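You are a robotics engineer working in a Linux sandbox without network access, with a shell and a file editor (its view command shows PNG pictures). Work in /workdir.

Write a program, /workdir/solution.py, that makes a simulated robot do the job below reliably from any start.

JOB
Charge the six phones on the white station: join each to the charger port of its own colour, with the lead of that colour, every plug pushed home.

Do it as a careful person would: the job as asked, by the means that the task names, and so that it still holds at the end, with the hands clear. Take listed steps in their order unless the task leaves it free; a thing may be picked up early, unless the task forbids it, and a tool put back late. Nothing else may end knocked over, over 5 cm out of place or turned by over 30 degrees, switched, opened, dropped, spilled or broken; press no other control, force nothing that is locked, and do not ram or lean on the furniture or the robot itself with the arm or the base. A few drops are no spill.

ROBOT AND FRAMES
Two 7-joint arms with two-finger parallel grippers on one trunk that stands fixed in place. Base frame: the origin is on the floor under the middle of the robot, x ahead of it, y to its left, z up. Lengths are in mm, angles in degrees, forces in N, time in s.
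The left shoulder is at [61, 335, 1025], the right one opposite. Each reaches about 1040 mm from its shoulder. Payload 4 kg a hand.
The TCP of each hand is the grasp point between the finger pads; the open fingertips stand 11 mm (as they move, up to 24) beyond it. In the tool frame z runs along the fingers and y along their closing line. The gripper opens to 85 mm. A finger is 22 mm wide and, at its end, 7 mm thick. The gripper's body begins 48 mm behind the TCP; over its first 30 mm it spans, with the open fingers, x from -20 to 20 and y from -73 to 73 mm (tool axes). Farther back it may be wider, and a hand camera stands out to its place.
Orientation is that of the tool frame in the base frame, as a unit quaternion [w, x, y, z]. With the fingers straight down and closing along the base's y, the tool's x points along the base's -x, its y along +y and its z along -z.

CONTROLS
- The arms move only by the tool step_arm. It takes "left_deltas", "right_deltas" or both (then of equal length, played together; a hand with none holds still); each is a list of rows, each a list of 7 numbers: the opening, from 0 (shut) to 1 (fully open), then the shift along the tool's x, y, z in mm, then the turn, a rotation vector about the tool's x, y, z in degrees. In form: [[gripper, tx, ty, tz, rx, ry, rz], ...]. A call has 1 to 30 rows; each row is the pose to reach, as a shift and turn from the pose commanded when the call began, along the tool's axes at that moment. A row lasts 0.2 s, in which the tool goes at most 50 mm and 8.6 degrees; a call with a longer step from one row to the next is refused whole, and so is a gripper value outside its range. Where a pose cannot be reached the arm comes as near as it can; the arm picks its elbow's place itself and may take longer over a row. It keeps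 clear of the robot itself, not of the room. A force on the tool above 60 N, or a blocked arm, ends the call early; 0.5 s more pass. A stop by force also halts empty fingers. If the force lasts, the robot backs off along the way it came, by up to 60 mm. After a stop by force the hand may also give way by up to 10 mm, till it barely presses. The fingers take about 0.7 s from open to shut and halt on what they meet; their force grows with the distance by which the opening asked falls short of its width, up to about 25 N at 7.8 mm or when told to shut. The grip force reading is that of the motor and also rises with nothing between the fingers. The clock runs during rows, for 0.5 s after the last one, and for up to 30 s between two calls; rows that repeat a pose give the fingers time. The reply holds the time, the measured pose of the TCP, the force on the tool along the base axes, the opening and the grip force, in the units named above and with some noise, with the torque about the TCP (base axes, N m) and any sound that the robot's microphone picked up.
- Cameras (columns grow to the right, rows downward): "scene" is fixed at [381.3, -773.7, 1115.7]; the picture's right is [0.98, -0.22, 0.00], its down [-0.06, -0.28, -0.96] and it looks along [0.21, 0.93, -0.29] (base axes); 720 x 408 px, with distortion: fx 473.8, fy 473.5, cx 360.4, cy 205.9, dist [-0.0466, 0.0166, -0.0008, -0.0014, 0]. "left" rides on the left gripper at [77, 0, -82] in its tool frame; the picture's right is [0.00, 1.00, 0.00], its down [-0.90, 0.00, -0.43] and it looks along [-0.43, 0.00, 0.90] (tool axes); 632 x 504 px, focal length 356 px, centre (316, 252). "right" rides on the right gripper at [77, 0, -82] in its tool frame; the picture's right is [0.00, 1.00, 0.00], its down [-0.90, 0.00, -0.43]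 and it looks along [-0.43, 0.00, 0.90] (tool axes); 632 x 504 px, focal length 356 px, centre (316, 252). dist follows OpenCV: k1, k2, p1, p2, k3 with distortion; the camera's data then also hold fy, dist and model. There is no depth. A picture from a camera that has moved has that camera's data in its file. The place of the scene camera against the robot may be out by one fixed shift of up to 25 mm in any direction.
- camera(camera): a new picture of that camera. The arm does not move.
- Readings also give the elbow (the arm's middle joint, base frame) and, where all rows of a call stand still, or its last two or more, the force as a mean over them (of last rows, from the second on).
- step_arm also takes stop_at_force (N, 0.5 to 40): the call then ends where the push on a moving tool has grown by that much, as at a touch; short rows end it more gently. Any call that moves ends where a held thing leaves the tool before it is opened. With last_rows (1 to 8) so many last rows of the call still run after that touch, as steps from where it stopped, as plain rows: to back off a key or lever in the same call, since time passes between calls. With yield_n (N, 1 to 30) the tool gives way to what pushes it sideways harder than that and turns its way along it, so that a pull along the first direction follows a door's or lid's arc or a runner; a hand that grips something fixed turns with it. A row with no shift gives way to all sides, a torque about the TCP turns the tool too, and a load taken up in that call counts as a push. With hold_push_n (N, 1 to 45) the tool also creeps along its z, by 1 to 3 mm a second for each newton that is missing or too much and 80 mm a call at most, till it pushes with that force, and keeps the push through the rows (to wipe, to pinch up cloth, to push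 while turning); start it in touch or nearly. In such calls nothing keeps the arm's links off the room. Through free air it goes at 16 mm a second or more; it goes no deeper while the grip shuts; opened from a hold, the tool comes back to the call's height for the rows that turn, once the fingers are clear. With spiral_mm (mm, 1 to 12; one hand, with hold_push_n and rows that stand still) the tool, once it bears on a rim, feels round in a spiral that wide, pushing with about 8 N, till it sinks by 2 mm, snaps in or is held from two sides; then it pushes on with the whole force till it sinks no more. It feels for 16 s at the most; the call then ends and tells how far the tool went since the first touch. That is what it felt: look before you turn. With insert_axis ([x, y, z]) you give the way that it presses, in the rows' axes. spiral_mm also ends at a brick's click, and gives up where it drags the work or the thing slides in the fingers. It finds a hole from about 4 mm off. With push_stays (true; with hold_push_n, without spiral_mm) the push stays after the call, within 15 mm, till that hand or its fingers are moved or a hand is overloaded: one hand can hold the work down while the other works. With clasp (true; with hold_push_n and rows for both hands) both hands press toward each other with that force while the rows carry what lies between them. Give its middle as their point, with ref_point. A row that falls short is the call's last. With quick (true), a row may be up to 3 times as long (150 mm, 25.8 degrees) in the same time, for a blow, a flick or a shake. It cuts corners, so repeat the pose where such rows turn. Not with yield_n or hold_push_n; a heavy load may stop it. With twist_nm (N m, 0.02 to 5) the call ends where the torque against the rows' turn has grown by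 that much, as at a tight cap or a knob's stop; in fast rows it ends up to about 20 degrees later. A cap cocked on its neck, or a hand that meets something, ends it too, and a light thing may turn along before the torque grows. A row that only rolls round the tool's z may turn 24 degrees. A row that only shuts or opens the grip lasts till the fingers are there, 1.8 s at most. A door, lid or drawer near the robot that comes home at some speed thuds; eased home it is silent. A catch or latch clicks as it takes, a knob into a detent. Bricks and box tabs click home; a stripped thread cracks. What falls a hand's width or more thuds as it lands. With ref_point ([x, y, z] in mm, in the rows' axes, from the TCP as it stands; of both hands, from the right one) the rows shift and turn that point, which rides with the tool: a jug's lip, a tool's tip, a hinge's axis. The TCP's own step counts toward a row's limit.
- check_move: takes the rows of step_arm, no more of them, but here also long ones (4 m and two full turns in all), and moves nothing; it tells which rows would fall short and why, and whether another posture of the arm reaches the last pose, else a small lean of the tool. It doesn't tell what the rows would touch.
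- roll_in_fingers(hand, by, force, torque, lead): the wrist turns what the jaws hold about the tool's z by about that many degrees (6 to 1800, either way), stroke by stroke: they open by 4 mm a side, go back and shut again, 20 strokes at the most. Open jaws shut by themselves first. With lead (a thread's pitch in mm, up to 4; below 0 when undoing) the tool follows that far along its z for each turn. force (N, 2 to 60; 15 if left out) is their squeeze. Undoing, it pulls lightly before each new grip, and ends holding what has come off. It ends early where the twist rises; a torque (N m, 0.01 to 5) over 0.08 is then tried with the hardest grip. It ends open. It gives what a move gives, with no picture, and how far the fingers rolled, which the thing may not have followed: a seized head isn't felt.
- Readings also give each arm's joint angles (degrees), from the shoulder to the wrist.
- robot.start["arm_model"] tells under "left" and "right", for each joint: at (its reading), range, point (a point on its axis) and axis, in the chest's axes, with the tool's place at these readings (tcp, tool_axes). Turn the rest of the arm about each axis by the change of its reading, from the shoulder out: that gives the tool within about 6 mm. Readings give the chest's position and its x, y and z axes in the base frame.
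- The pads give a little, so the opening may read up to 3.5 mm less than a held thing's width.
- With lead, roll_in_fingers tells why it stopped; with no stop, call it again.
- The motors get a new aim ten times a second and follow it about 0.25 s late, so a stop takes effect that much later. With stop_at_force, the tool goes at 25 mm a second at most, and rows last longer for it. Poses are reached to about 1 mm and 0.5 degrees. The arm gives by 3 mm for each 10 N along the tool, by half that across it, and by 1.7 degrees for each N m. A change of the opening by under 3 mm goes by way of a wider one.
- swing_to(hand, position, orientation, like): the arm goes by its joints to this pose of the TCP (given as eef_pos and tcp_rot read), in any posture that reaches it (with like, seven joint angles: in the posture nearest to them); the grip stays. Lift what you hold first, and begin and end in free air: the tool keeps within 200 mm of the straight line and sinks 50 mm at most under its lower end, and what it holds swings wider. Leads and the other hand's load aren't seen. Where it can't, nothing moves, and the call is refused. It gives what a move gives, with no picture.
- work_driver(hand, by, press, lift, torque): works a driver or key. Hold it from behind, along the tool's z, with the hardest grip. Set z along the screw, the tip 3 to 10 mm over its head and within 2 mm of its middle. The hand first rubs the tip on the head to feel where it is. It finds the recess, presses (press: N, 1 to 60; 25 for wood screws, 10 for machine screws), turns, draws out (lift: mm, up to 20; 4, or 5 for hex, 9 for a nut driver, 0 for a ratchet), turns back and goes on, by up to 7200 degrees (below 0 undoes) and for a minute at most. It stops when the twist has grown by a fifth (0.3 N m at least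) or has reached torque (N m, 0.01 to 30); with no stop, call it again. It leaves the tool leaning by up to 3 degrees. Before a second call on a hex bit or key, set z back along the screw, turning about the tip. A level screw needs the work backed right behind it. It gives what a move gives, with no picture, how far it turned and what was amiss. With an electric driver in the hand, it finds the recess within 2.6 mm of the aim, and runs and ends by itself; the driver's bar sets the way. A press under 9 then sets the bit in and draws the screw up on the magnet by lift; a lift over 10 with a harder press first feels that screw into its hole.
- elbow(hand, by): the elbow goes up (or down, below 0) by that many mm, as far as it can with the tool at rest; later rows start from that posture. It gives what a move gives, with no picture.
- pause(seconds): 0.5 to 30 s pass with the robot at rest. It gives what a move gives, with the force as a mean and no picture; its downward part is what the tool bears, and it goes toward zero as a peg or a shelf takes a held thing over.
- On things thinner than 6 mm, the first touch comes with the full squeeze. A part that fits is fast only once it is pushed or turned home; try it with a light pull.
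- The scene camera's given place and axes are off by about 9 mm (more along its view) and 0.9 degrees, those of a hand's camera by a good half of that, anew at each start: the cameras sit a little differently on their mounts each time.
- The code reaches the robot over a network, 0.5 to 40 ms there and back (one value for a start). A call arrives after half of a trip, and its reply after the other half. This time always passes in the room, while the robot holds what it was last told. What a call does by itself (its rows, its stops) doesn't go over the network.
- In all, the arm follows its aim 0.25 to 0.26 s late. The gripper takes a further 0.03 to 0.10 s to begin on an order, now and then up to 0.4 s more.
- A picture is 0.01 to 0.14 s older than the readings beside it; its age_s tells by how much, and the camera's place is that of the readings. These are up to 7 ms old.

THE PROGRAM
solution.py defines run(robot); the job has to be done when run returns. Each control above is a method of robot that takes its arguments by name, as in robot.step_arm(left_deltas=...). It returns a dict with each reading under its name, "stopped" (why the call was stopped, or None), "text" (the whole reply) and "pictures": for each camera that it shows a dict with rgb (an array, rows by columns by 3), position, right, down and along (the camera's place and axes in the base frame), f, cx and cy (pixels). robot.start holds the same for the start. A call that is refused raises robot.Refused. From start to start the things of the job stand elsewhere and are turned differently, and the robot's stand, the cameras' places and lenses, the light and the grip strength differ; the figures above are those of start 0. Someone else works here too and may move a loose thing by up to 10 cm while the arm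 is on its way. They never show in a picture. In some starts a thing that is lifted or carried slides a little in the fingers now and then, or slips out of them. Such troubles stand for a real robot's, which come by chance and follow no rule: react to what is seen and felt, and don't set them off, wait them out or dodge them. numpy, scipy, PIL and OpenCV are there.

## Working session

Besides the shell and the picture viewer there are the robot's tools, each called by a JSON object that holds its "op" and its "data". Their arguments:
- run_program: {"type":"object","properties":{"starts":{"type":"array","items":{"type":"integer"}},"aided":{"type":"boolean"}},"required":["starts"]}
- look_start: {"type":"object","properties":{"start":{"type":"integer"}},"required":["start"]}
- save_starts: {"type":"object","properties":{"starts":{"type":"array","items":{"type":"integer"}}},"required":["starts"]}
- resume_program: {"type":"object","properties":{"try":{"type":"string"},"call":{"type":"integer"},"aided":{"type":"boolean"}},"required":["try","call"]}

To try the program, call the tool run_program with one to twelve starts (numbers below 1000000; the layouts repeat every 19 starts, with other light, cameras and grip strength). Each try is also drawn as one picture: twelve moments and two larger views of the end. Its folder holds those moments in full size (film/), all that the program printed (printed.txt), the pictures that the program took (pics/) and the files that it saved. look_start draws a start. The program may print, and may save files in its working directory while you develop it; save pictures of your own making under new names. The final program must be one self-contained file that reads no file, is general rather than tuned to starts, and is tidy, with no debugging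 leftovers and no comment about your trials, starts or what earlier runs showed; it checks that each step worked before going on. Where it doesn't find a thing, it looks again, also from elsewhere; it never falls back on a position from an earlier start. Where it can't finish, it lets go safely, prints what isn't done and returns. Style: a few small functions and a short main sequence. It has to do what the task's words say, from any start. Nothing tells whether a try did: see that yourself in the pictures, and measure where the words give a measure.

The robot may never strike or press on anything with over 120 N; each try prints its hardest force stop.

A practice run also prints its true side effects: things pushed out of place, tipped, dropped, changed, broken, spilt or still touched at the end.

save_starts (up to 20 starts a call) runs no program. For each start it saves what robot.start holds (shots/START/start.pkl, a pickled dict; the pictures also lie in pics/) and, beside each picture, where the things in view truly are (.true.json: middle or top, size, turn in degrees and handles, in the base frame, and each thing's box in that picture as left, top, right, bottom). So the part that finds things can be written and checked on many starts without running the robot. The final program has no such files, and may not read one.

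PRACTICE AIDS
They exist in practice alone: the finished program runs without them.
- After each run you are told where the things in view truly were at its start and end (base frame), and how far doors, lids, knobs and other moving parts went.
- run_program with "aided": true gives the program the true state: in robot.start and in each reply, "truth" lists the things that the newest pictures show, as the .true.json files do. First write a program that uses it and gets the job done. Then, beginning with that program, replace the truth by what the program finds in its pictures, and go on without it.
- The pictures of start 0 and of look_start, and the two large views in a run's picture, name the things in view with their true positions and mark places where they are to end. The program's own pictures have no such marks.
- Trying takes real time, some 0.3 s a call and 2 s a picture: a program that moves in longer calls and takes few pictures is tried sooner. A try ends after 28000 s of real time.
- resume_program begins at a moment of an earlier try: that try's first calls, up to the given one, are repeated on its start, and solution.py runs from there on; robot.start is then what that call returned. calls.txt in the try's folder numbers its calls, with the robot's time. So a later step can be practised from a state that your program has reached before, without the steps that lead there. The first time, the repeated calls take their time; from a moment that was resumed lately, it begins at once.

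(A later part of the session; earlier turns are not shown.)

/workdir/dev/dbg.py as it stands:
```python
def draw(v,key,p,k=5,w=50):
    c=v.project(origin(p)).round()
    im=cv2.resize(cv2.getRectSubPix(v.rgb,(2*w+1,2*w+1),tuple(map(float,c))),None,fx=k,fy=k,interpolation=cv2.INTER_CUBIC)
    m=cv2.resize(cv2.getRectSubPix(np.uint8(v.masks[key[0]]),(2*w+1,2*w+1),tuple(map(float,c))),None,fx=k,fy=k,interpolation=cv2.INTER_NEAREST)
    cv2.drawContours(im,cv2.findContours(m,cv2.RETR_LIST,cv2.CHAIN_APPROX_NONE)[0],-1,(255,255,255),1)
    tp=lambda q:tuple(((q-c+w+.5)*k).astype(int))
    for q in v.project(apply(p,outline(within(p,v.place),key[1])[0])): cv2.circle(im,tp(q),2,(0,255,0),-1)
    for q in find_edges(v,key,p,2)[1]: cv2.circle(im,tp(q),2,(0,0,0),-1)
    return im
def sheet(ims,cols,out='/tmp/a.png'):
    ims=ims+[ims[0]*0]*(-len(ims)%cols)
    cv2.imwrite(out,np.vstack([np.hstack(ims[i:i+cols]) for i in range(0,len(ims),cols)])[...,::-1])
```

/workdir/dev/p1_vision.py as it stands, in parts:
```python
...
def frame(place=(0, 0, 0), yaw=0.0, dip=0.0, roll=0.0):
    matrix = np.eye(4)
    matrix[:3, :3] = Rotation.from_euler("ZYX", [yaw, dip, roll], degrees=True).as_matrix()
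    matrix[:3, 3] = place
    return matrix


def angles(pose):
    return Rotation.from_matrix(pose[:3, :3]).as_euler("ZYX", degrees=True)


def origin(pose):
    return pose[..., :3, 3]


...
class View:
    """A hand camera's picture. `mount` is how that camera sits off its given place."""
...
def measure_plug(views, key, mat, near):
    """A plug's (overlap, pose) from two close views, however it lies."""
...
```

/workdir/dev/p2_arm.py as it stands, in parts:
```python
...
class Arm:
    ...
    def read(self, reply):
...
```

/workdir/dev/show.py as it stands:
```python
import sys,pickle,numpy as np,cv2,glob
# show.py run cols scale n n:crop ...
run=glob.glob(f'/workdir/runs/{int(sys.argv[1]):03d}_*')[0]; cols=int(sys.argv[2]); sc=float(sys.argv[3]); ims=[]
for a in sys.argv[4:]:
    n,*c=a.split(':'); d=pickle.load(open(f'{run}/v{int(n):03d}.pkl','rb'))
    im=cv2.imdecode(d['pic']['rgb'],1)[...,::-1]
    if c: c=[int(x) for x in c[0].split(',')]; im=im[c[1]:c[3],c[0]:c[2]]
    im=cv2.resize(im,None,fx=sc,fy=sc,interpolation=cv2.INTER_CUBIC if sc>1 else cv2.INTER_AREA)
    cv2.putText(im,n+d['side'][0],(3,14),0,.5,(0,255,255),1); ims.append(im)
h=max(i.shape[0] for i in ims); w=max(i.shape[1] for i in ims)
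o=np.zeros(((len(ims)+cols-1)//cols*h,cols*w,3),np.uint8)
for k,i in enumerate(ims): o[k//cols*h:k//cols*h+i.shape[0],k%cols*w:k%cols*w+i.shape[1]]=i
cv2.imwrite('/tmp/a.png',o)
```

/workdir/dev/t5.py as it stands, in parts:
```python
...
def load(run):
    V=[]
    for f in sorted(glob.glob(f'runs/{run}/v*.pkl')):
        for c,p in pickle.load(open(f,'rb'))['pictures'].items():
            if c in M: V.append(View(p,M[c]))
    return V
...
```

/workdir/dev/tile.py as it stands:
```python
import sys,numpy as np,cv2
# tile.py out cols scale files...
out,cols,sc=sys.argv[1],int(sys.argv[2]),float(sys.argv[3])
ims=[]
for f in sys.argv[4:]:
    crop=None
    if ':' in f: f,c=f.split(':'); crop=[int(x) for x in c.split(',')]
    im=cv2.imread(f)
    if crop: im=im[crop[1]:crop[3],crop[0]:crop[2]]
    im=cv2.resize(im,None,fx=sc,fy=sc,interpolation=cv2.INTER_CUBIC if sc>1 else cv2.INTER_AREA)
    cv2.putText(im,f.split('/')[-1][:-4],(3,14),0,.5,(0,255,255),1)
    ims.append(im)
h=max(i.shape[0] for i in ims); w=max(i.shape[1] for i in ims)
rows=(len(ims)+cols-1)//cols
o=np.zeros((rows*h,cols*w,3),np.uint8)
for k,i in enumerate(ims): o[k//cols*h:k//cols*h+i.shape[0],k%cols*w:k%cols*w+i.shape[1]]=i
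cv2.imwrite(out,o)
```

```bash
cd /workdir; cat > dev/log.sh <<'E'
#!/bin/sh
# log.sh RUN START
sed -e "s/'stopped in row 3 ([a-z]* hand): it sank and bears again, or is held from two sides'/SANK/; s/'the [a-z]* tool went since the first touch: /went /; s/the force on the tool changed by as much as was asked.*got/FORCE/; s/ step_arm//; s/[][(),']//g; s/  */ /g; s/\.0 / /g" /workdir/runs/$(printf %03d $1)_start$2/printed.txt | cut -c1-190
E
chmod +x dev/log.sh; dev/log.sh 8 0 | head -90
```

```text
4 t=34 v=0 survey
rough 12
survey 16 12 0.1312492384021482 688.41 -92.91 767.54 -0.3 0. 0. 
60 t=93.8 v=18 plug_in yellow large
 measure 19 20 yellow large 0.92 541. -231.4 772.3 90.3 -1.7 -24.7 541 -231 772 90 0
 measure 20 21 yellow large 0.93 541. -231.3 771.4 90.5 0. 0. 541 -231 772 90 0
 short by -0.37 0.3 0.74
held 0.43 -0. -24.29 0. 14.95 0. seen 0.06 0.15 -23.34 2.84 13.52 0.96
 # 79 127.8 went 8.8 0.5 2.2 heard: snap SANK
inserted yellow large snap -0.59 0.05 0.64
81 t=131.1 v=23 plug_in yellow small
 measure 24 25 yellow small 0.91 594.5 -161.1 773.3 -76.7 -0.4 -0.5 595 -160 772 -75 3
 measure 25 26 yellow small 0.94 594.9 -161.3 772.5 -75.3 0.6 6.4 595 -160 772 -75 3
 short by 0.54 0.21 0.04
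 # 93 force right -3.5 -2.5 2.6 588.8 -155.1 795.4
held 1.59 0. -24.4 0. 14.83 0. seen 1.31 0.18 -23.78 2.6 13.71 0.63
 # 99 158.8 went 7.5 -0.1 1.9 heard: snap SANK
inserted yellow small snap -0.08 0.52 0.64
101 t=161.6 v=28 plug_in purple large
 measure 29 30 purple large 0.93 613.4 -231.7 771.4 90.5 0. 0. 613 -231 772 89 0
 measure 30 31 purple large 0.93 612.9 -231.7 771.4 89.2 0. 0. 613 -231 772 89 0
 # 112 force right -2.3 -0.6 4.8 614.3 -239.5 793.8
 short by -1.73 -1.46 0.28
 # 113 force right -2.1 0 3.7 614.3 -239.3 794.2
held 1.42 0. -23.95 0. 15.03 0. seen 1.35 0.28 -23.5 2.21 14.17 0.7 
 # 119 191.7 went 8.3 0.5 2 heard: snap SANK
inserted purple large snap -0.11 0.51 0.55
121 t=194.9 v=33 plug_in purple small
 measure 34 35 purple small 0.92 647.6 -229.6 771.4 51.2 -1.8 -40.3 646 -230 771 50 0
 measure 35 36 purple small 0.93 647.3 -229.3 772. 52.5 -2.6 -38.2 646 -230 771 50 0
 short by -0.66 0.37 0.7 
SETBACK purple small the fingers missed it
136 t=216.1 v=36 plug_in purple small
 measure 37 38 purple small 0.93 647.3 -229.3 771.5 49. 1.6 -37.7 646 -230 771 50 0
 measure 38 39 purple small 0.91 647.7 -229.5 771.2 52.5 -3. -39.3 646 -230 771 50 0
 short by 0.29 -1.27 0.84
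SETBACK purple small the fingers missed it
151 t=238.9 v=39 plug_in orange large
 measure 40 41 orange large 0.93 551.5 -17.1 772. 87. -2.9 -24.1 
 measure 41 42 orange large 0.91 551.3 -17.1 771.4 86.1 0. 0. 
 short by -0.3 -0.14 0.41
held 0.28 0. -23.84 0. 14.97 0. seen 0.39 0.28 -23.05 1.89 15.21 0.53
 # 169 270.4 went 8.1 -0.2 1.6 heard: snap SANK
inserted orange large snap -0.24 0.28 0.85
171 t=274 v=44 plug_in orange small
 measure 45 46 orange small 0.92 578.4 -40.5 772.3 89.6 -1.4 -22.3 
 measure 46 47 orange small 0.92 578.7 -40.3 770.8 89.9 0. 0. 
 short by -1.44 -0.66 0.92
held 3.06 0. -25.22 0. 14.78 0. seen 2.95 -0.16 -24.65 2.34 15.02 0.74
 # 189 302.8 went 7.8 0.3 2 heard: snap SANK
inserted orange small snap 1.54 0.84 0.47
191 t=305.6 v=49 plug_in red large
 measure 50 51 red large 0.94 614. -18.4 771.9 91.2 -2.8 -34.4 614 -18 772 90 0
 measure 51 52 red large 0.92 613.9 -18.2 771.4 89.7 0. 0. 614 -18 772 90 0
 short by 0.69 0.26 -0.27
held -0.75 -0. -23.38 0. 15.19 0. seen -1.15 0.1 -23.06 2.7 15.57 0.89
 # 209 336.6 went 7.9 0.9 1.3 heard: snap SANK
inserted red large snap 0.32 0.1 1.11
211 t=339.8 v=54 plug_in red small
 measure 55 56 red small 0.81 650.7 -7.1 771.4 18.2 1.8 -19.6 649 -7 771 18 0
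 measure 56 57 red small 0.8 650.4 -7.1 770.8 19.5 0. 0. 649 -7 771 18 0
 # 223 force left -3.8 -1.1 2.1 641.9 -11.9 795.9
 short by -0.78 -1.67 2.2 
 # 224 force left -2.9 0.6 3.5 643.6 -10.8 795.2
held 1.08 0. -25.54 0. 14.91 0. seen -3.68 -0.32 -24.64 -1.32 15.17 -0.38
 # 230 376.3 went 6.4 1.2 5.1 SANK
inserted red small None 1.78 0.81 2.12
SETBACK red small no snap
234 t=381.5 v=59 plug_in red small
 measure 60 61 red small 0.85 659.7 96.7 776.3 29.3 18.4 -7.4 658 96 776 29 21
 measure 61 62 red small 0.85 659.8 96.5 776.1 31. 16.4 1.5 658 96 776 29 21
 # 245 396.4 "stopped in row 11 left hand: FORCE"
 short by -0.66 -1.04 14.18
SETBACK red small the fingers missed it
249 t=402 v=62 plug_in pink large
 measure 63 64 pink large 0.92 542.8 194.6 773.4 90.1 -0.6 -17.8 543 195 772 90 0
 measure 64 65 pink large 0.92 542.9 194.7 773.3 90.9 -1.5 -1.2 543 195 772 90 0
 short by 0.69 0.17 -0.46
held -0.68 -0. -22.76 0. 14.85 0. seen -5.33 -0.56 -21.29 -1.82 12.47 -0.3 
 # 267 429.5 stopped in row 3 left hand: the held thing left the tool
inserted pink large None -3.77 1.06 0.59
SETBACK pink large no snap
271 t=435.3 v=67 plug_in pink large
 measure 68 69 pink large 0.83 598.8 188.5 773.3 100.8 -0.7 88.3 668 -60 776 -36 0
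 measure 69 70 pink large 0.82 597.8 187.6 774.1 100.7 1.1 93.2 668 -60 776 -36 0
 # 282 451.1 "stopped in row 13 left hand: FORCE"
 short by 0.86 -0.45 5.93
SETBACK pink large the fingers missed it
286 t=457.1 v=70 plug_in blue small
 measure 71 72 blue small 0.88 655.3 192.5 770.8 89. 0. 0. 655 191 771 90 0
```

```bash
cd /workdir; dev/log.sh 8 2 | head -76 | grep -v '^held'; echo; dev/log.sh 8 11 | grep -v '^held'| head -70
```

```text
4 t=33 v=0 survey
rough 12
survey 16 12 0.14256341274591477 639.49 -92.64 767.52 0.48 0. 0. 
60 t=94.5 v=18 plug_in yellow large
 measure 19 20 yellow large 0.92 493.8 -232.6 772.4 90.8 -1.3 -21.9 494 -233 772 90 0
 measure 20 21 yellow large 0.95 494.5 -232.1 771.4 91.9 0. 0. 494 -233 772 90 0
 short by -0.12 0.24 0.28
 # 79 128.8 went 8.9 0.2 1 heard: snap SANK
inserted yellow large snap 0.93 -0.14 0.31
81 t=132 v=23 plug_in yellow small
 measure 24 25 yellow small 0.92 546.9 -161.8 773.4 -74.7 3.9 5. 547 -161 772 -74 3
 measure 25 26 yellow small 0.93 547.7 -161.7 772.5 -75.3 0.2 15.3 547 -161 772 -74 3
 short by 0.98 -1.18 0.23
SETBACK yellow small the fingers missed it
96 t=156.4 v=26 plug_in yellow small
 measure 27 28 yellow small 0.9 553.6 -160.5 774. -73.5 0.7 10.9 554 -159 772 -74 2
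 measure 28 29 yellow small 0.91 554.8 -160. 772.5 -74.5 -2.4 0.3 554 -159 772 -74 2
 # 107 175.1 "stopped in row 13 right hand: FORCE"
 short by -0.65 -0.2 3.68
 # 114 189.5 went 8.9 1 4.9 heard: snap SANK
inserted yellow small snap 1.81 0.97 5.09
116 t=192.2 v=31 plug_in purple large
 measure 32 33 purple large 0.93 566.5 -232.1 771.3 92.4 -3.7 -31. 566 -232 772 90 0
 measure 33 34 purple large 0.91 566.4 -231.8 771.4 89.6 0. 0. 566 -232 772 90 0
 short by -0.04 -0.16 0.05
 # 134 223.5 went 7.7 0.3 1.6 heard: snap SANK
inserted purple large snap 0.35 0.05 0.7 
136 t=226.7 v=36 plug_in purple small
 measure 37 38 purple small 0.93 599.9 -228.4 772.4 49.9 -0.1 0.4 599 -230 771 49 0
 measure 38 39 purple small 0.9 600. -228.5 770.8 49.9 0. 0. 599 -230 771 49 0
 short by 0.5 0.33 0.22
 # 154 253.3 went 7 0.2 1.6 heard: snap SANK
inserted purple small snap 0.15 -0.24 0.26
156 t=256.1 v=41 plug_in orange large
 measure 42 43 orange large 0.89 502.6 -18.2 772.4 88.8 -1.8 -21.1 
 measure 43 44 orange large 0.9 503.3 -17.6 771.4 89.4 0. 0. 
 short by -0.29 -0.42 0.01
 # 174 286.9 went 8.4 0.4 1.7 heard: snap SANK
inserted orange large snap 0.7 -0.06 1.4 
176 t=290.5 v=46 plug_in orange small
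 measure 47 48 orange small 0.91 529.7 -41.6 772.3 93.3 -3. -22.7 
 measure 48 49 orange small 0.92 530.2 -41.1 771.8 93. -4.5 -4.1 
 short by 0.4 0.17 -0.15
 # 194 322.1 went 11 -0.5 2.9 heard: snap SANK
inserted orange small snap 1.55 -0.2 1.37
196 t=324.9 v=51 plug_in red large
 measure 52 53 red large 0.94 564.6 -20. 772.2 86. 3.8 -30.3 564 -20 772 88 0
 measure 53 54 red large 0.92 565.3 -19.5 771.4 89.4 0. 0. 564 -20 772 88 0
 short by 1.16 -0.44 -0.37
 # 214 356.1 went 8.4 0.3 1.3 heard: snap SANK
inserted red large snap 1.3 0.12 1.35
216 t=359.4 v=56 plug_in red small
 measure 57 58 red small 0.76 603.8 -6.6 771.1 16.2 4. -20.5 601 -7 771 18 0
 measure 58 59 red small 0.73 603.8 -6.7 770.8 19.9 0. 0. 601 -7 771 18 0
 # 227 374.2 "stopped in row 13 right hand: FORCE"
 short by -1.45 0.98 5.6 
SETBACK red small the fingers missed it
231 t=380.4 v=59 plug_in red small
 measure 60 61 red small 0.76 605.7 -0.1 771.3 21.8 5.1 -24.8 604 -1 771 24 0
 measure 61 62 red small 0 None 604 -1 771 24 0
SETBACK red small it is no longer where it was
242 t=393.2 v=62 plug_in pink large
 measure 63 64 pink large 0.92 490.9 193.1 773.5 91.2 -1.6 -3.1 491 193 772 90 0
 measure 64 65 pink large 0.9 491.4 193.5 772.7 90.2 -0.7 -13.9 491 193 772 90 0
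 short by -0.76 0.49 0.54
 # 254 411 stopped in row 3 right hand: the held thing left the tool
SETBACK pink large the fingers missed it
257 t=415.8 v=65 plug_in pink large
 measure 66 67 pink large 0.93 495.7 194.1 773.4 86.9 -0.4 -3.7 496 194 772 86 0

4 t=30.6 v=0 survey
rough 10
 # 49 76.8 check_move right hand would fall short: row 1 row 1: joint 1 at its end 1 is at the shoulder; short by 22 mm and 12 degrees; another posture of the arm reaches the last pose
survey 16 12 0.12351180630116687 699.61 -130.82 767.65 -0.02 0. 0. 
 # 59 87.5 check_move right hand would fall short: row 2 row 2: joint 1 at its end 1 is at the shoulder; short by 146 mm and 0 degrees; another posture of the arm reaches the last pose
 # 60 87.5 check_move right hand would fall short: row 2 row 2: joint 1 at its end 1 is at the shoulder; short by 114 mm and 4 degrees; another posture of the arm reaches the last pose
64 t=96 v=18 plug_in yellow large
 measure 19 20 yellow large 0.92 552.7 -270.2 772.8 90.5 -1.9 -23.1 553 -269 772 90 0
 # 72 109.2 check_move right hand would fall short: row 7 8 row 7: joint 1 at its end 1 is at the shoulder; short by 97 mm and 26 degrees; another posture of the arm reaches the last po
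 # 73 109.2 check_move right hand would fall short: row 7 8 row 7: joint 1 at its end 1 is at the shoulder; short by 69 mm and 18 degrees; another posture of the arm reaches the last po
SETBACK yellow large no hand reaches it
75 t=113.7 v=20 plug_in yellow large
 measure 21 22 yellow large 0.93 552.8 -269.8 772.8 90.5 -1.4 -24. 553 -269 772 90 0
 # 82 120.3 check_move right hand would fall short: row 7 8 row 7: joint 1 at its end 1 is at the shoulder; short by 99 mm and 26 degrees; another posture of the arm reaches the last po
 # 83 120.3 check_move right hand would fall short: row 7 8 row 7: joint 1 at its end 1 is at the shoulder; short by 70 mm and 19 degrees; another posture of the arm reaches the last po
SETBACK yellow large no hand reaches it
85 t=124.2 v=22 plug_in yellow small
 measure 23 24 yellow small 0.89 592.6 -272.1 772.8 90.6 -0.9 -2.8 593 -272 771 90 0
 # 92 131 check_move right hand would fall short: row 7 8 row 7: joint 1 at its end 1 is at the shoulder; short by 62 mm and 18 degrees; another posture of the arm reaches the last po
 # 93 131 check_move right hand would fall short: row 7 8 row 7: joint 1 at its end 1 is at the shoulder; short by 37 mm and 11 degrees; another posture of the arm reaches the last po
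SETBACK yellow small no hand reaches it
95 t=134.8 v=24 plug_in yellow small
 measure 25 26 yellow small 0.89 592.8 -271.7 772.6 90.5 -0.2 -3.2 593 -272 771 90 0
 # 102 141.6 check_move right hand would fall short: row 7 8 row 7: joint 1 at its end 1 is at the shoulder; short by 62 mm and 17 degrees; another posture of the arm reaches the last po
 # 103 141.6 check_move right hand would fall short: row 7 8 row 7: joint 1 at its end 1 is at the shoulder; short by 37 mm and 11 degrees; another posture of the arm reaches the last po
SETBACK yellow small no hand reaches it
105 t=145.4 v=26 plug_in purple large
 measure 27 28 purple large 0.92 624.8 -270. 771.6 91.2 0. 0. 625 -269 772 90 0
 measure 28 29 purple large 0.93 625.2 -269.3 771.6 89.5 0. 0. 625 -269 772 90 0
 short by 0.34 0.04 -0.09
 # 123 181.8 went 11.2 0.3 4.1 heard: snap SANK
inserted purple large snap 0.74 0.85 1.44
125 t=185 v=31 plug_in purple small
 measure 32 33 purple small 0.93 658.1 -269.2 772.1 52.9 -1.8 -35.6 657 -270 771 52 0
 measure 33 34 purple small 0.91 658.4 -269.6 770.9 52.2 0. 0. 657 -270 771 52 0
 short by 0.17 -0.64 0.69
 # 143 212.9 went 8.1 0.6 0.2 heard: snap SANK
inserted purple small snap -0.15 0.88 0.14
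145 t=215.8 v=36 plug_in orange large
 # 146 215.8 check_move right hand would fall short: row 1 row 1: joint 1 at its end 1 is at the shoulder; short by 49 mm and 3 degrees; another posture of the arm reaches the last pose
 measure 37 38 orange large 0.91 552.6 -56.9 772.8 90.6 -1.4 -28. 
 measure 38 39 orange large 0.91 552.7 -56.9 772.7 90.5 -0.6 -17.1 
 short by 0.49 0.7 -0.46
 # 158 force right -2.3 -1.1 3.2 543.5 -63.8 800.1
SETBACK orange large the fingers missed it
161 t=240.8 v=39 plug_in orange large
 # 162 240.8 check_move right hand would fall short: row 2 3 row 2: joint 1 at its end 1 is at the shoulder; short by 6 mm and 9 degrees; another posture of the arm reaches the last pose
 measure 40 41 orange large 0.92 558.9 -56.2 772.7 91.6 -2.8 -28.6 
 measure 41 42 orange large 0.91 559.8 -55.3 771.6 91.3 0. 0. 
 short by -0.42 -0.49 0.43
 # 180 274 went 8 0.3 1.5 heard: snap SANK
inserted orange large snap 0.74 0.99 0.76
182 t=277.3 v=44 plug_in orange small
 # 183 277.3 check_move right hand would fall short: row 1 row 1: joint 1 at its end 1 is at the shoulder; short by 39 mm and 3 degrees; another posture of the arm reaches the last pose
 measure 45 46 orange small 0.9 589.6 -82.2 773.6 91.4 -2.1 -6.6 
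 measure 46 47 orange small 0.91 590.1 -82.2 773.2 90.1 -1.2 -16.7 
 short by -0.03 0.17 0.14
SETBACK orange small the fingers missed it
198 t=299.4 v=47 plug_in orange small
 # 199 299.4 check_move right hand would fall short: row 3 row 3: joint 1 at its end 1 is at the shoulder; short by 11 mm and 18 degrees; another posture of the arm reaches the last pose
 measure 48 49 orange small 0.92 595.9 -82.4 770.9 89.5 0. 0. 
 measure 49 50 orange small 0.91 596.4 -82.4 772. 90.2 -2.3 -12.8 
 short by -0.63 0.37 0.29
SETBACK orange small the fingers missed it
214 t=323.4 v=50 plug_in red large
 # 215 323.4 check_move right hand would fall short: row 3 row 3: joint 1 at its end 1 is at the shoulder; short by 24 mm and 33 degrees; another posture of the arm reaches the last pose
 measure 51 52 red large 0.91 625. -56.9 772.4 92.7 -5.2 -30.6 625 -56 772 90 0
 # 222 331.8 check_move right hand would fall short: row 7 8 row 7: joint 1 at its end 1 is at the shoulder; short by 20 mm and 23 degrees; another posture of the arm reaches the last po
 measure 52 53 red large 0.89 624.5 -57.1 773.4 89.7 0.7 2. 625 -56 772 90 0
 # 227 346.3 left hand out of reach approached as far as the arm can: row 6 row 6: joint 4 at its end 1 is at the shoulder; short by 9 mm and 6 degrees
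```

```bash
cd /workdir; sed -i "s|^run=glob.glob.*\[0\]; cols|r,*st=sys.argv[1].split('/'); run=glob.glob(f'/workdir/runs/{int(r):03d}_*'+('start'+st[0] if st else ''))[0]; cols|" dev/show.py; C=0,60,632,400; python3 dev/show.py 8/0 3 0.9 24:$C 34:$C 45:$C 55:$C 60:$C 63:$C 68:$C 76:$C 81:$C; sed -n 128,134p runs/008_start0/calls.txt | cut -c1-300
```

```text
128 200.9 s check_move
129 205.6 s step_arm
130 205.6 s camera
131 207.2 s step_arm
132 210.2 s step_arm
133 211.6 s step_arm
134 212.9 s step_arm
```

View /tmp/a.png

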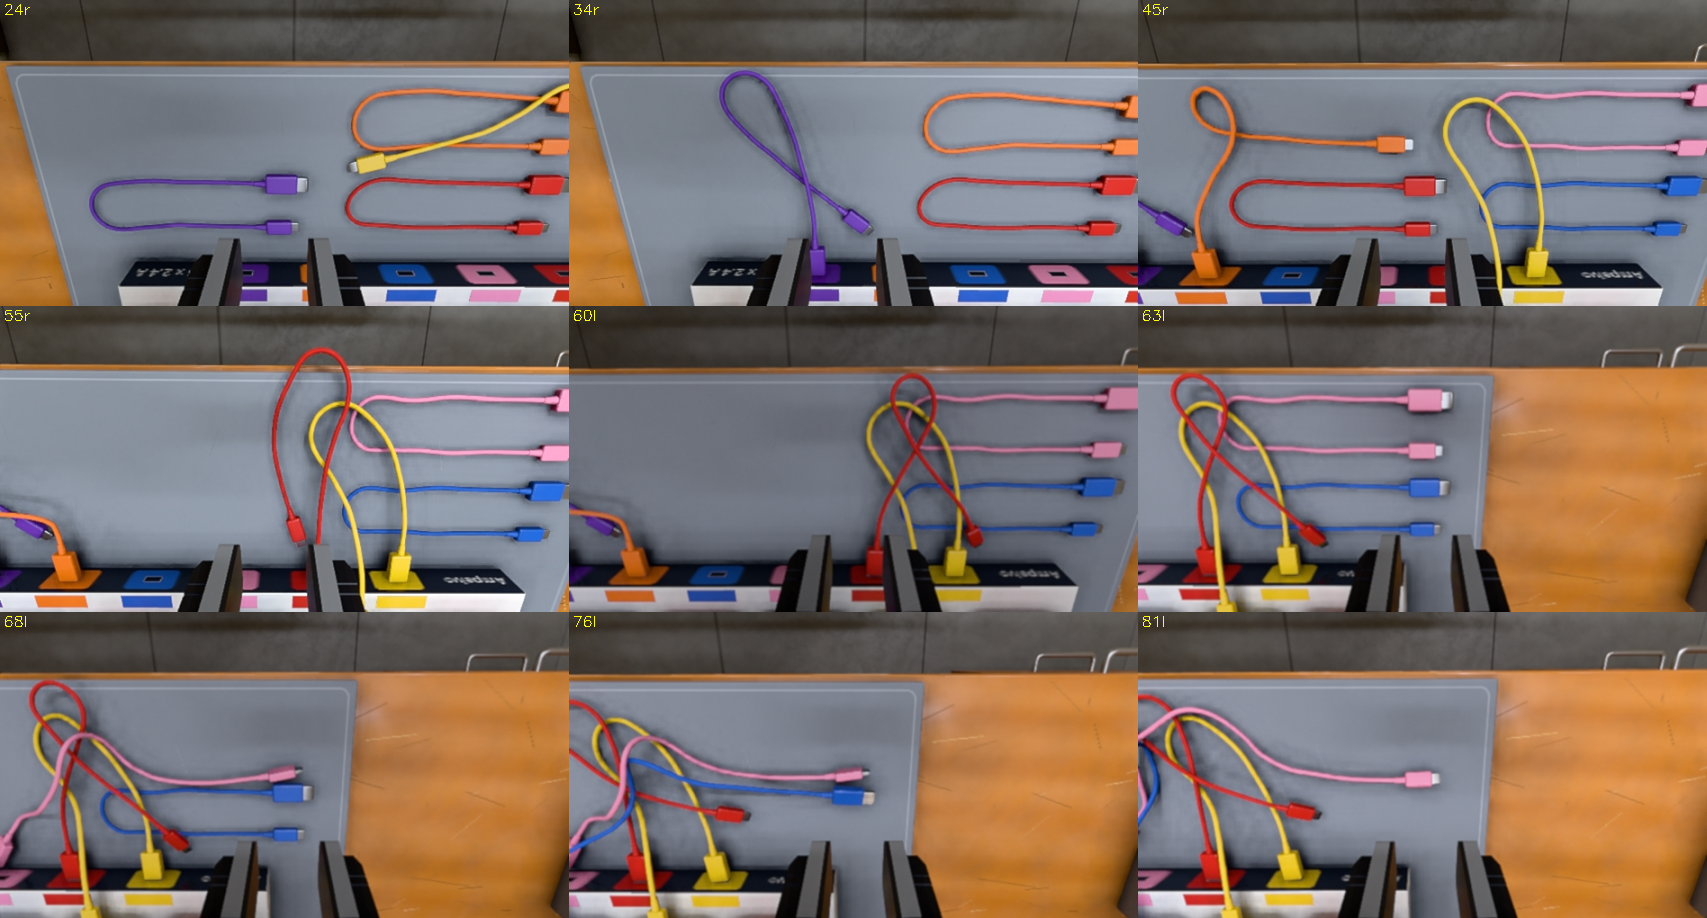

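```bash
cd /workdir; cat > dev/load.py <<'E'
import sys,pickle,glob
exec(open('/workdir/dev/p1_vision.py').read()); exec(open('/workdir/dev/p2_arm.py').read()); exec(open('/workdir/dev/dbg.py').read())
np.set_printoptions(precision=2, suppress=True, linewidth=200)
def rundir(run):
    r,s=run.split('/'); return glob.glob(f'/workdir/runs/{int(r):03d}_start{s}')[0]
def V(run,n):
    d=pickle.load(open(f'{rundir(run)}/v{n:03d}.pkl','rb')); d['pic']['rgb']=cv2.imdecode(d['pic']['rgb'],1)
    v=View(d['pic'],d['mount']); v.d=d; v.n=n; return v
def J(run): return pickle.load(open(sorted(glob.glob(rundir(run)+'/job*.pkl'))[0],'rb'))
def TR(v,key):
    t=v.d['truth'].get(f'{key[1]} {key[0]} plug')
    return t and frame(t['centre'],t['yaw']+90,90-t.get('tilt',0))
def P(p): return np.r_[origin(p),angles(p)].round(1)
E
cat > /tmp/t.py <<'E'
exec(open('/workdir/dev/load.py').read())
ims=[]
for run,ns,key,near in [('8/0',(35,36),('purple','small'),(647,-229,771)),('8/2',(25,26),('yellow','small'),(547,-161,772)),('8/2',(64,65),('pink','large'),(491,193,772)),('8/11',(38,39),('orange','large'),(553,-57,772)),('8/11',(46,47),('orange','small'),(590,-82,772))]:
    vs=[V(run,n) for n in ns]
    s,p=measure_plug(vs,key,767.6,np.array(near)); print(s,P(p))
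    ims+=[draw(v,key,p,k=4,w=45) for v in vs]
sheet(ims,4)
print(vs[0].d['truth']['large red plug'])
E
python3 /tmp/t.py
```

```text
0.9280530636425186 [ 647.3 -229.3  772.    52.5   -2.6  -38.1]
0.9265800221514606 [ 547.7 -161.7  772.5  -75.3    0.2   15.3]
0.9062077579864141 [491.4 193.5 772.6  90.2  -0.7 -13.8]
0.9123830080533991 [552.7 -56.9 772.7  90.5  -0.6 -17.1]
0.9065508890070293 [590.1 -82.2 773.2  90.1  -1.2 -16.7]
{'name': 'large red plug', 'centre': [625.0, -56.0, 772.0], 'size': [16.0, 8.0, 44.0], 'yaw': 0.0, 'tilt': 90, 'foot_top_z': [768.0, 776.0]}
```

View /tmp/a.png

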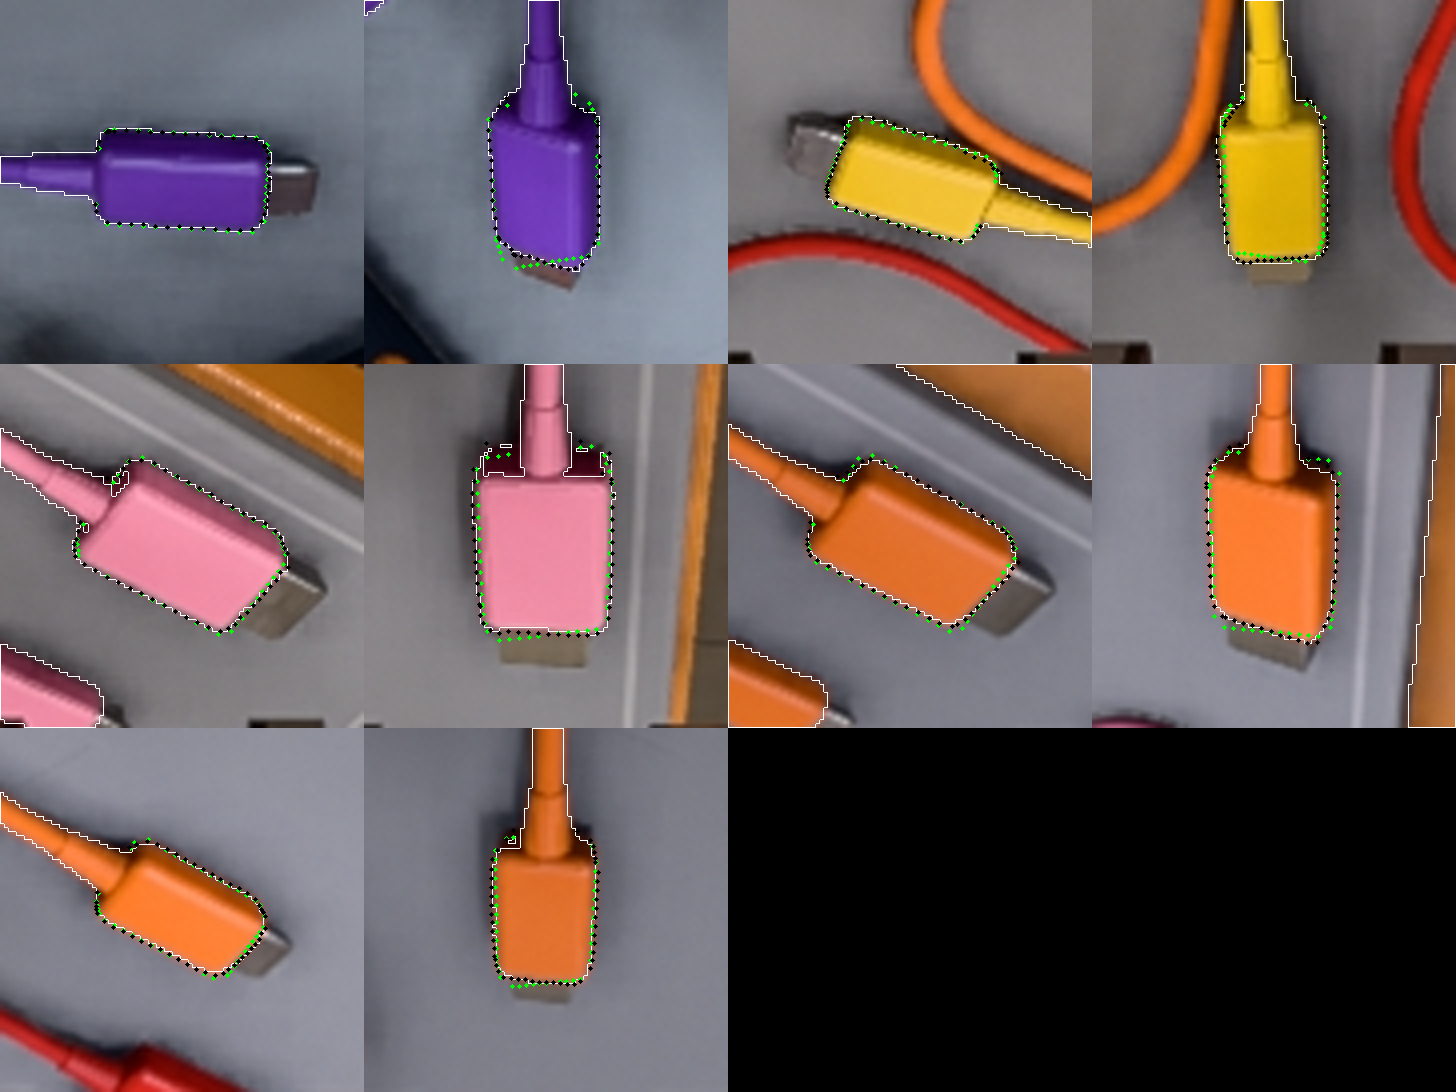

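```bash
cd /workdir; ls runs/006_start0/pics runs/005_start0/pics| grep png | tr '\n' ' '; ls shots/3 shots/3/pics; python3 dev/tile.py /tmp/a.png 4 0.62 $(for s in 0 1 2 3 4 5 6 7 8 9 10 11; do ls shots/$s/pics/*scene.png; done)
```

```text
000_left.png 000_right.png 000_scene.png 011_scene.png 013_scene.png 015_scene.png 017_scene.png 020_scene.png 022_scene.png 024_scene.png 026_scene.png 028_scene.png 029_right.png 000_left.png 000_right.png 000_scene.png 017_right.png 022_right.png 028_right.png 031_right.png 036_right.png 052_right.png shots/3:
pics
start.pkl

shots/3/pics:
000_left.json
000_left.png
000_left.true.json
000_right.json
000_right.png
000_right.true.json
000_scene.json
000_scene.png
000_scene.true.json
```

View /tmp/a.png

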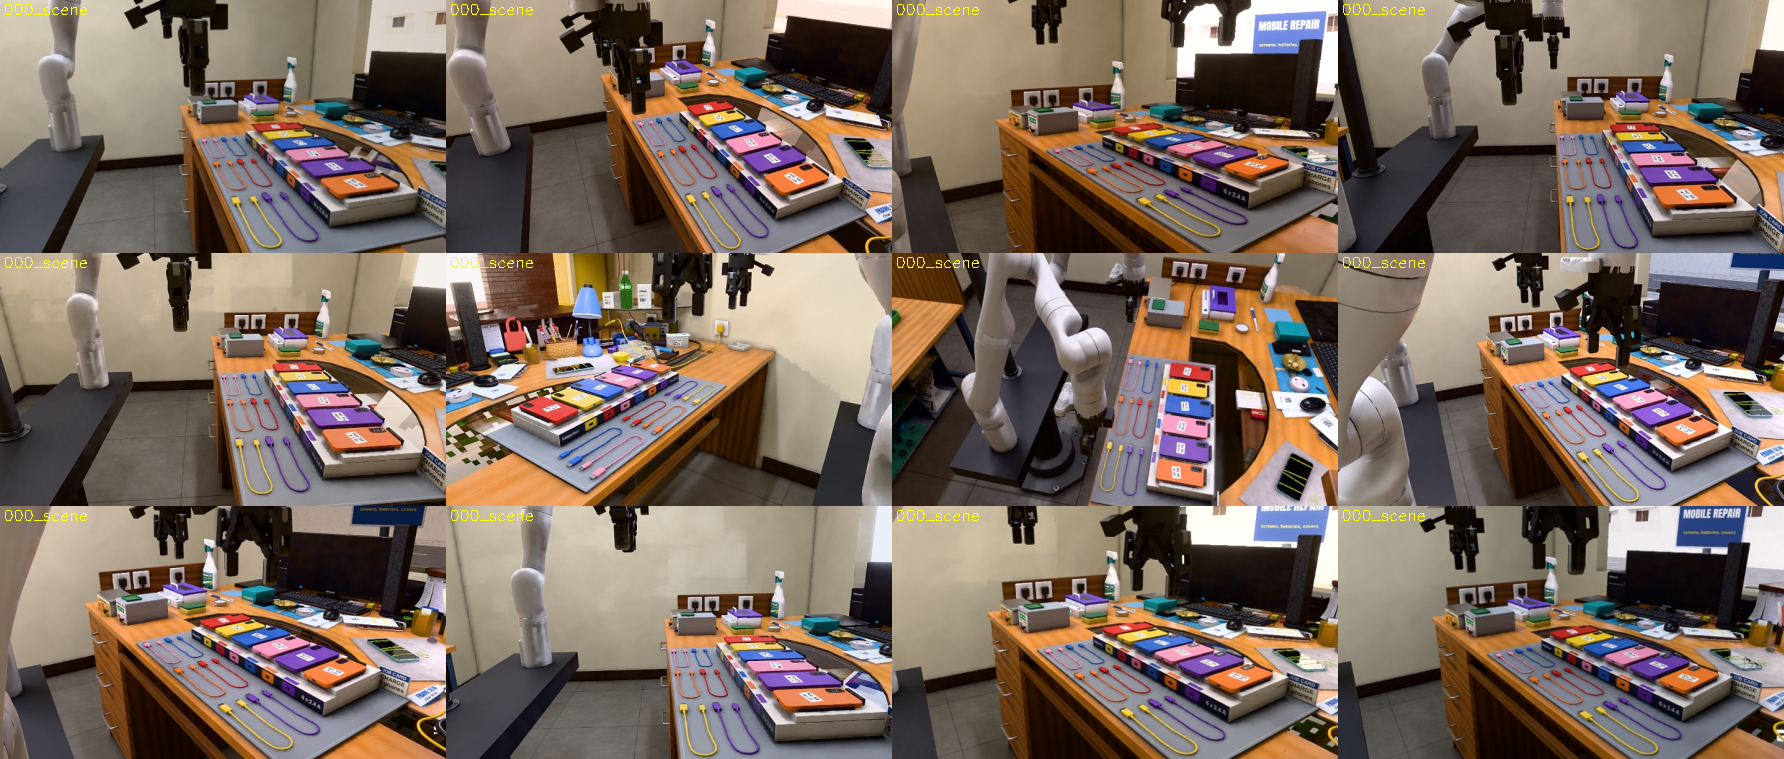

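```bash
cd /workdir; python3 dev/tile.py /tmp/a.png 5 1.3 $(for n in 011 013 015 017 020 022 024 026 028; do echo runs/005_start0/pics/${n}_scene.png:300,130,560,408; done); cat runs/005_start0/printed.txt | cut -c1-220 | tail -22; python3 -c "import mujoco" ; which gcc cc g++; python3 -c "import numba"
```

```text
r 22.9 [ 541.5 -237.3  808.8] err [ 0.5  -0.46 -0.83] F [ 0.02 -0.04 -0.31] T [0.01, -0.01, -0.02] 28.3 0.1  
r 24.0 [ 541.2 -236.9  794.8] err [ 0.2  -0.06  0.17] F [ 0.    0.32 -0.37] T [-0.02, 0.01, 0.02] 28.3 0.1  
r 25.3 [ 541.3 -236.9  794.9] err [0.1 0.  0.1] F [ 0.05 -0.23 -0.08] T [-0.01, 0.0, 0.0] 15.8 24.9  
r 27.0 [ 540.8 -236.   900.3] err [-0.2  1.   0.3] F [0.   0.11 0.41] T [-0.01, -0.03, -0.01] 15.8 24.9  
look 1 [ 461.56  159.62 -349.92] [('large yellow plug', [541.0, -230.0, 877.0], 0.0, 90), ('small yellow plug', [581.0, -233.0, 775.0], -4.0, 74)]
r 28.7 [ 542.4 -237.4 1001.3] err [ 1.4 -0.4  1.3] F [0.14 0.07 0.58] T [-0.03, 0.01, 0.02] 15.8 24.8  
look 2 [ 486.69  161.98 -252.1 ] [('large yellow plug', [542.0, -232.0, 979.0], 0.0, 90), ('small yellow plug', [582.0, -228.0, 782.0], -29.0, 48)]
r 30.4 [ 541.7 -237.  1099.5] err [ 0.7  0.  -0.5] F [ 0.04 -0.35 -0.13] T [0.0, -0.02, 0.05] 15.8 24.9  
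look 3 [ 512.83  162.03 -157.44] [('large yellow plug', [542.0, -231.0, 1077.0], 0.0, 90), ('small yellow plug', [534.0, -356.0, 804.0], -171.0, 12)]
r 31.7 [ 541.6 -236.5 1150.6] err [0.6 0.5 0.6] F [-0.41 -0.08  0.44] T [0.01, 0.0, -0.01] 15.8 24.8  
look 4 [ 526.72  162.32 -108.26] [('large yellow plug', [542.0, -231.0, 1128.0], 0.0, 90), ('small yellow plug', [564.0, -273.0, 846.0], -149.0, 11)]
r 37.0 [ 597.4   77.6 1148.1] err [-2.6  0.6 -1.9] F [-0.04 -0.01  0.07] T [0.02, -0.02, 0.0] 15.8 24.7  
look 5 [ 205.71 -850.91  -78.06] [('large yellow plug', [609.0, 78.0, 1127.0], -90.0, 104), ('small yellow plug', [542.0, 44.0, 834.0], 113.0, 9)]
r 38.9 [ 599.9   77.3 1080.4] err [-0.1  0.3  0.4] F [ 0.27 -0.14 -0.48] T [0.01, -0.03, 0.0] 15.8 24.9  
look 6 [ 202.71 -850.04  -97.86] [('large yellow plug', [606.0, 77.0, 1058.0], -90.0, 90), ('small yellow plug', [541.0, 52.0, 791.0], 131.0, 13)]
r 41.0 [600.8  75.6 999.8] err [ 0.8 -1.4 -0.2] F [-0.26 -0.01 -0.41] T [0.0, -0.01, -0.01] 15.8 24.4  
look 7 [ 183.98 -849.46 -165.81] [('large yellow plug', [606.0, 75.0, 977.0], -90.0, 90), ('small yellow plug', [537.0, 53.0, 785.0], 175.0, 38)]
r 43.4 [600.3  76.9 900.2] err [ 0.3 -0.1  0.2] F [ 0.17 -0.33 -0.67] T [0.01, -0.01, -0.01] 15.8 24.7  
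look 8 [ 151.08 -853.16 -259.26] [('large yellow plug', [606.0, 77.0, 877.0], -90.0, 90), ('small yellow plug', [537.0, 53.0, 785.0], 175.0, 38)]
r 45.7 [638.4  77.5 811.2] err [-1.6  0.5  0.2] F [ 0.41 -0.05 -0.22] T [0.01, 0.0, -0.01] 15.8 24.8  
look 9 [ 168.93 -850.53 -362.53] [('large yellow plug', [644.0, 77.0, 788.0], -90.0, 90), ('small yellow plug', [537.0, 53.0, 785.0], 175.0, 38)]
look 10 [ 76.96  -0.36 -81.91] []which: no gcc in (/usr/local/sbin:/usr/local/bin:/usr/sbin:/usr/bin:/sbin:/bin)
which: no cc in (/usr/local/sbin:/usr/local/bin:/usr/sbin:/usr/bin:/sbin:/bin)
which: no g++ in (/usr/local/sbin:/usr/local/bin:/usr/sbin:/usr/bin:/sbin:/bin)
Traceback (most recent call last):
  File "<string>", line 1, in <module>
    import numba
ModuleNotFoundError: No module named 'numba'
```

View /tmp/a.png

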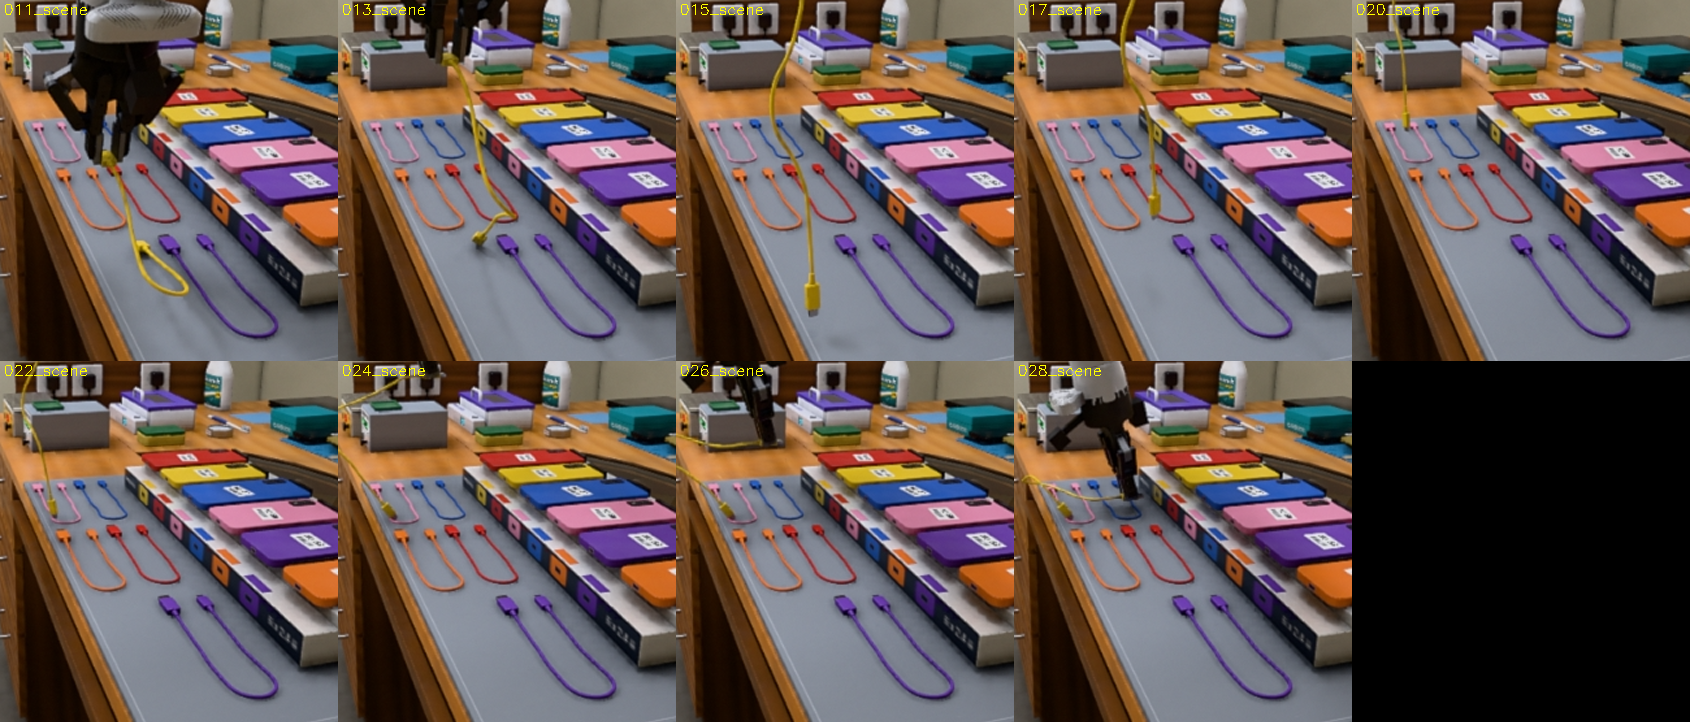

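```bash
cd /workdir; C=236,280,396,480; python3 dev/show.py 8/0 6 1.8 22:$C 23:$C 27:$C 28:$C 58:$C 59:$C 66:$C 67:$C 79:$C 80:$C 84:$C 85:$C
```

```text
(no output)
```

View /tmp/a.png

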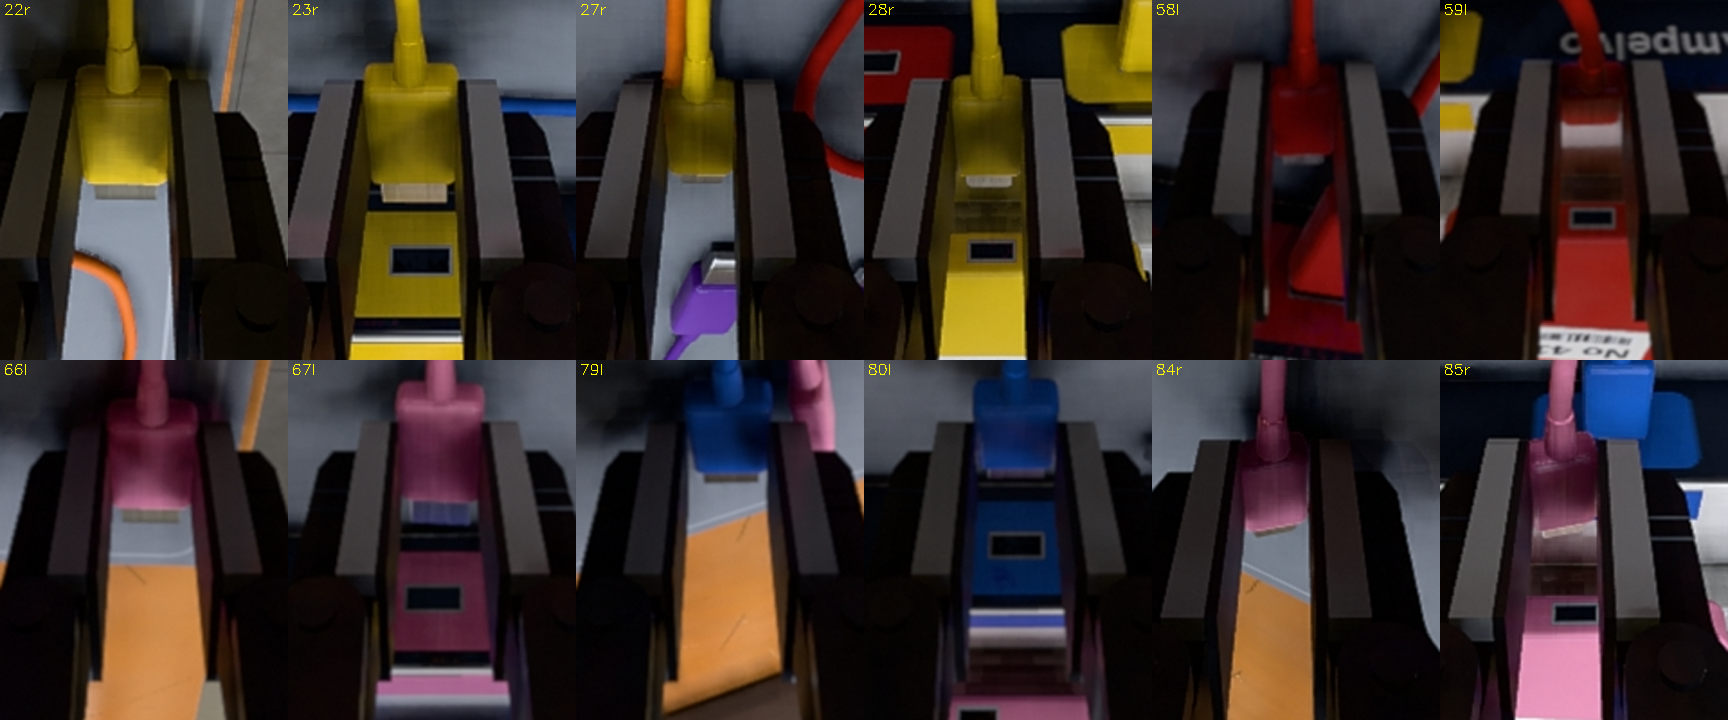

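{"op": "save_starts", "data": {"starts": [19,21,25,30,40,49]}}

```text
shots/19: start.pkl, pics/000_scene.true.json, pics/000_right.true.json, pics/000_left.true.json
shots/21: start.pkl, pics/000_scene.true.json, pics/000_right.true.json, pics/000_left.true.json
shots/25: start.pkl, pics/000_scene.true.json, pics/000_right.true.json, pics/000_left.true.json
shots/30: start.pkl, pics/000_scene.true.json, pics/000_right.true.json, pics/000_left.true.json
shots/40: start.pkl, pics/000_scene.true.json, pics/000_right.true.json, pics/000_left.true.json
shots/49: start.pkl, pics/000_scene.true.json, pics/000_right.true.json, pics/000_left.true.json
```

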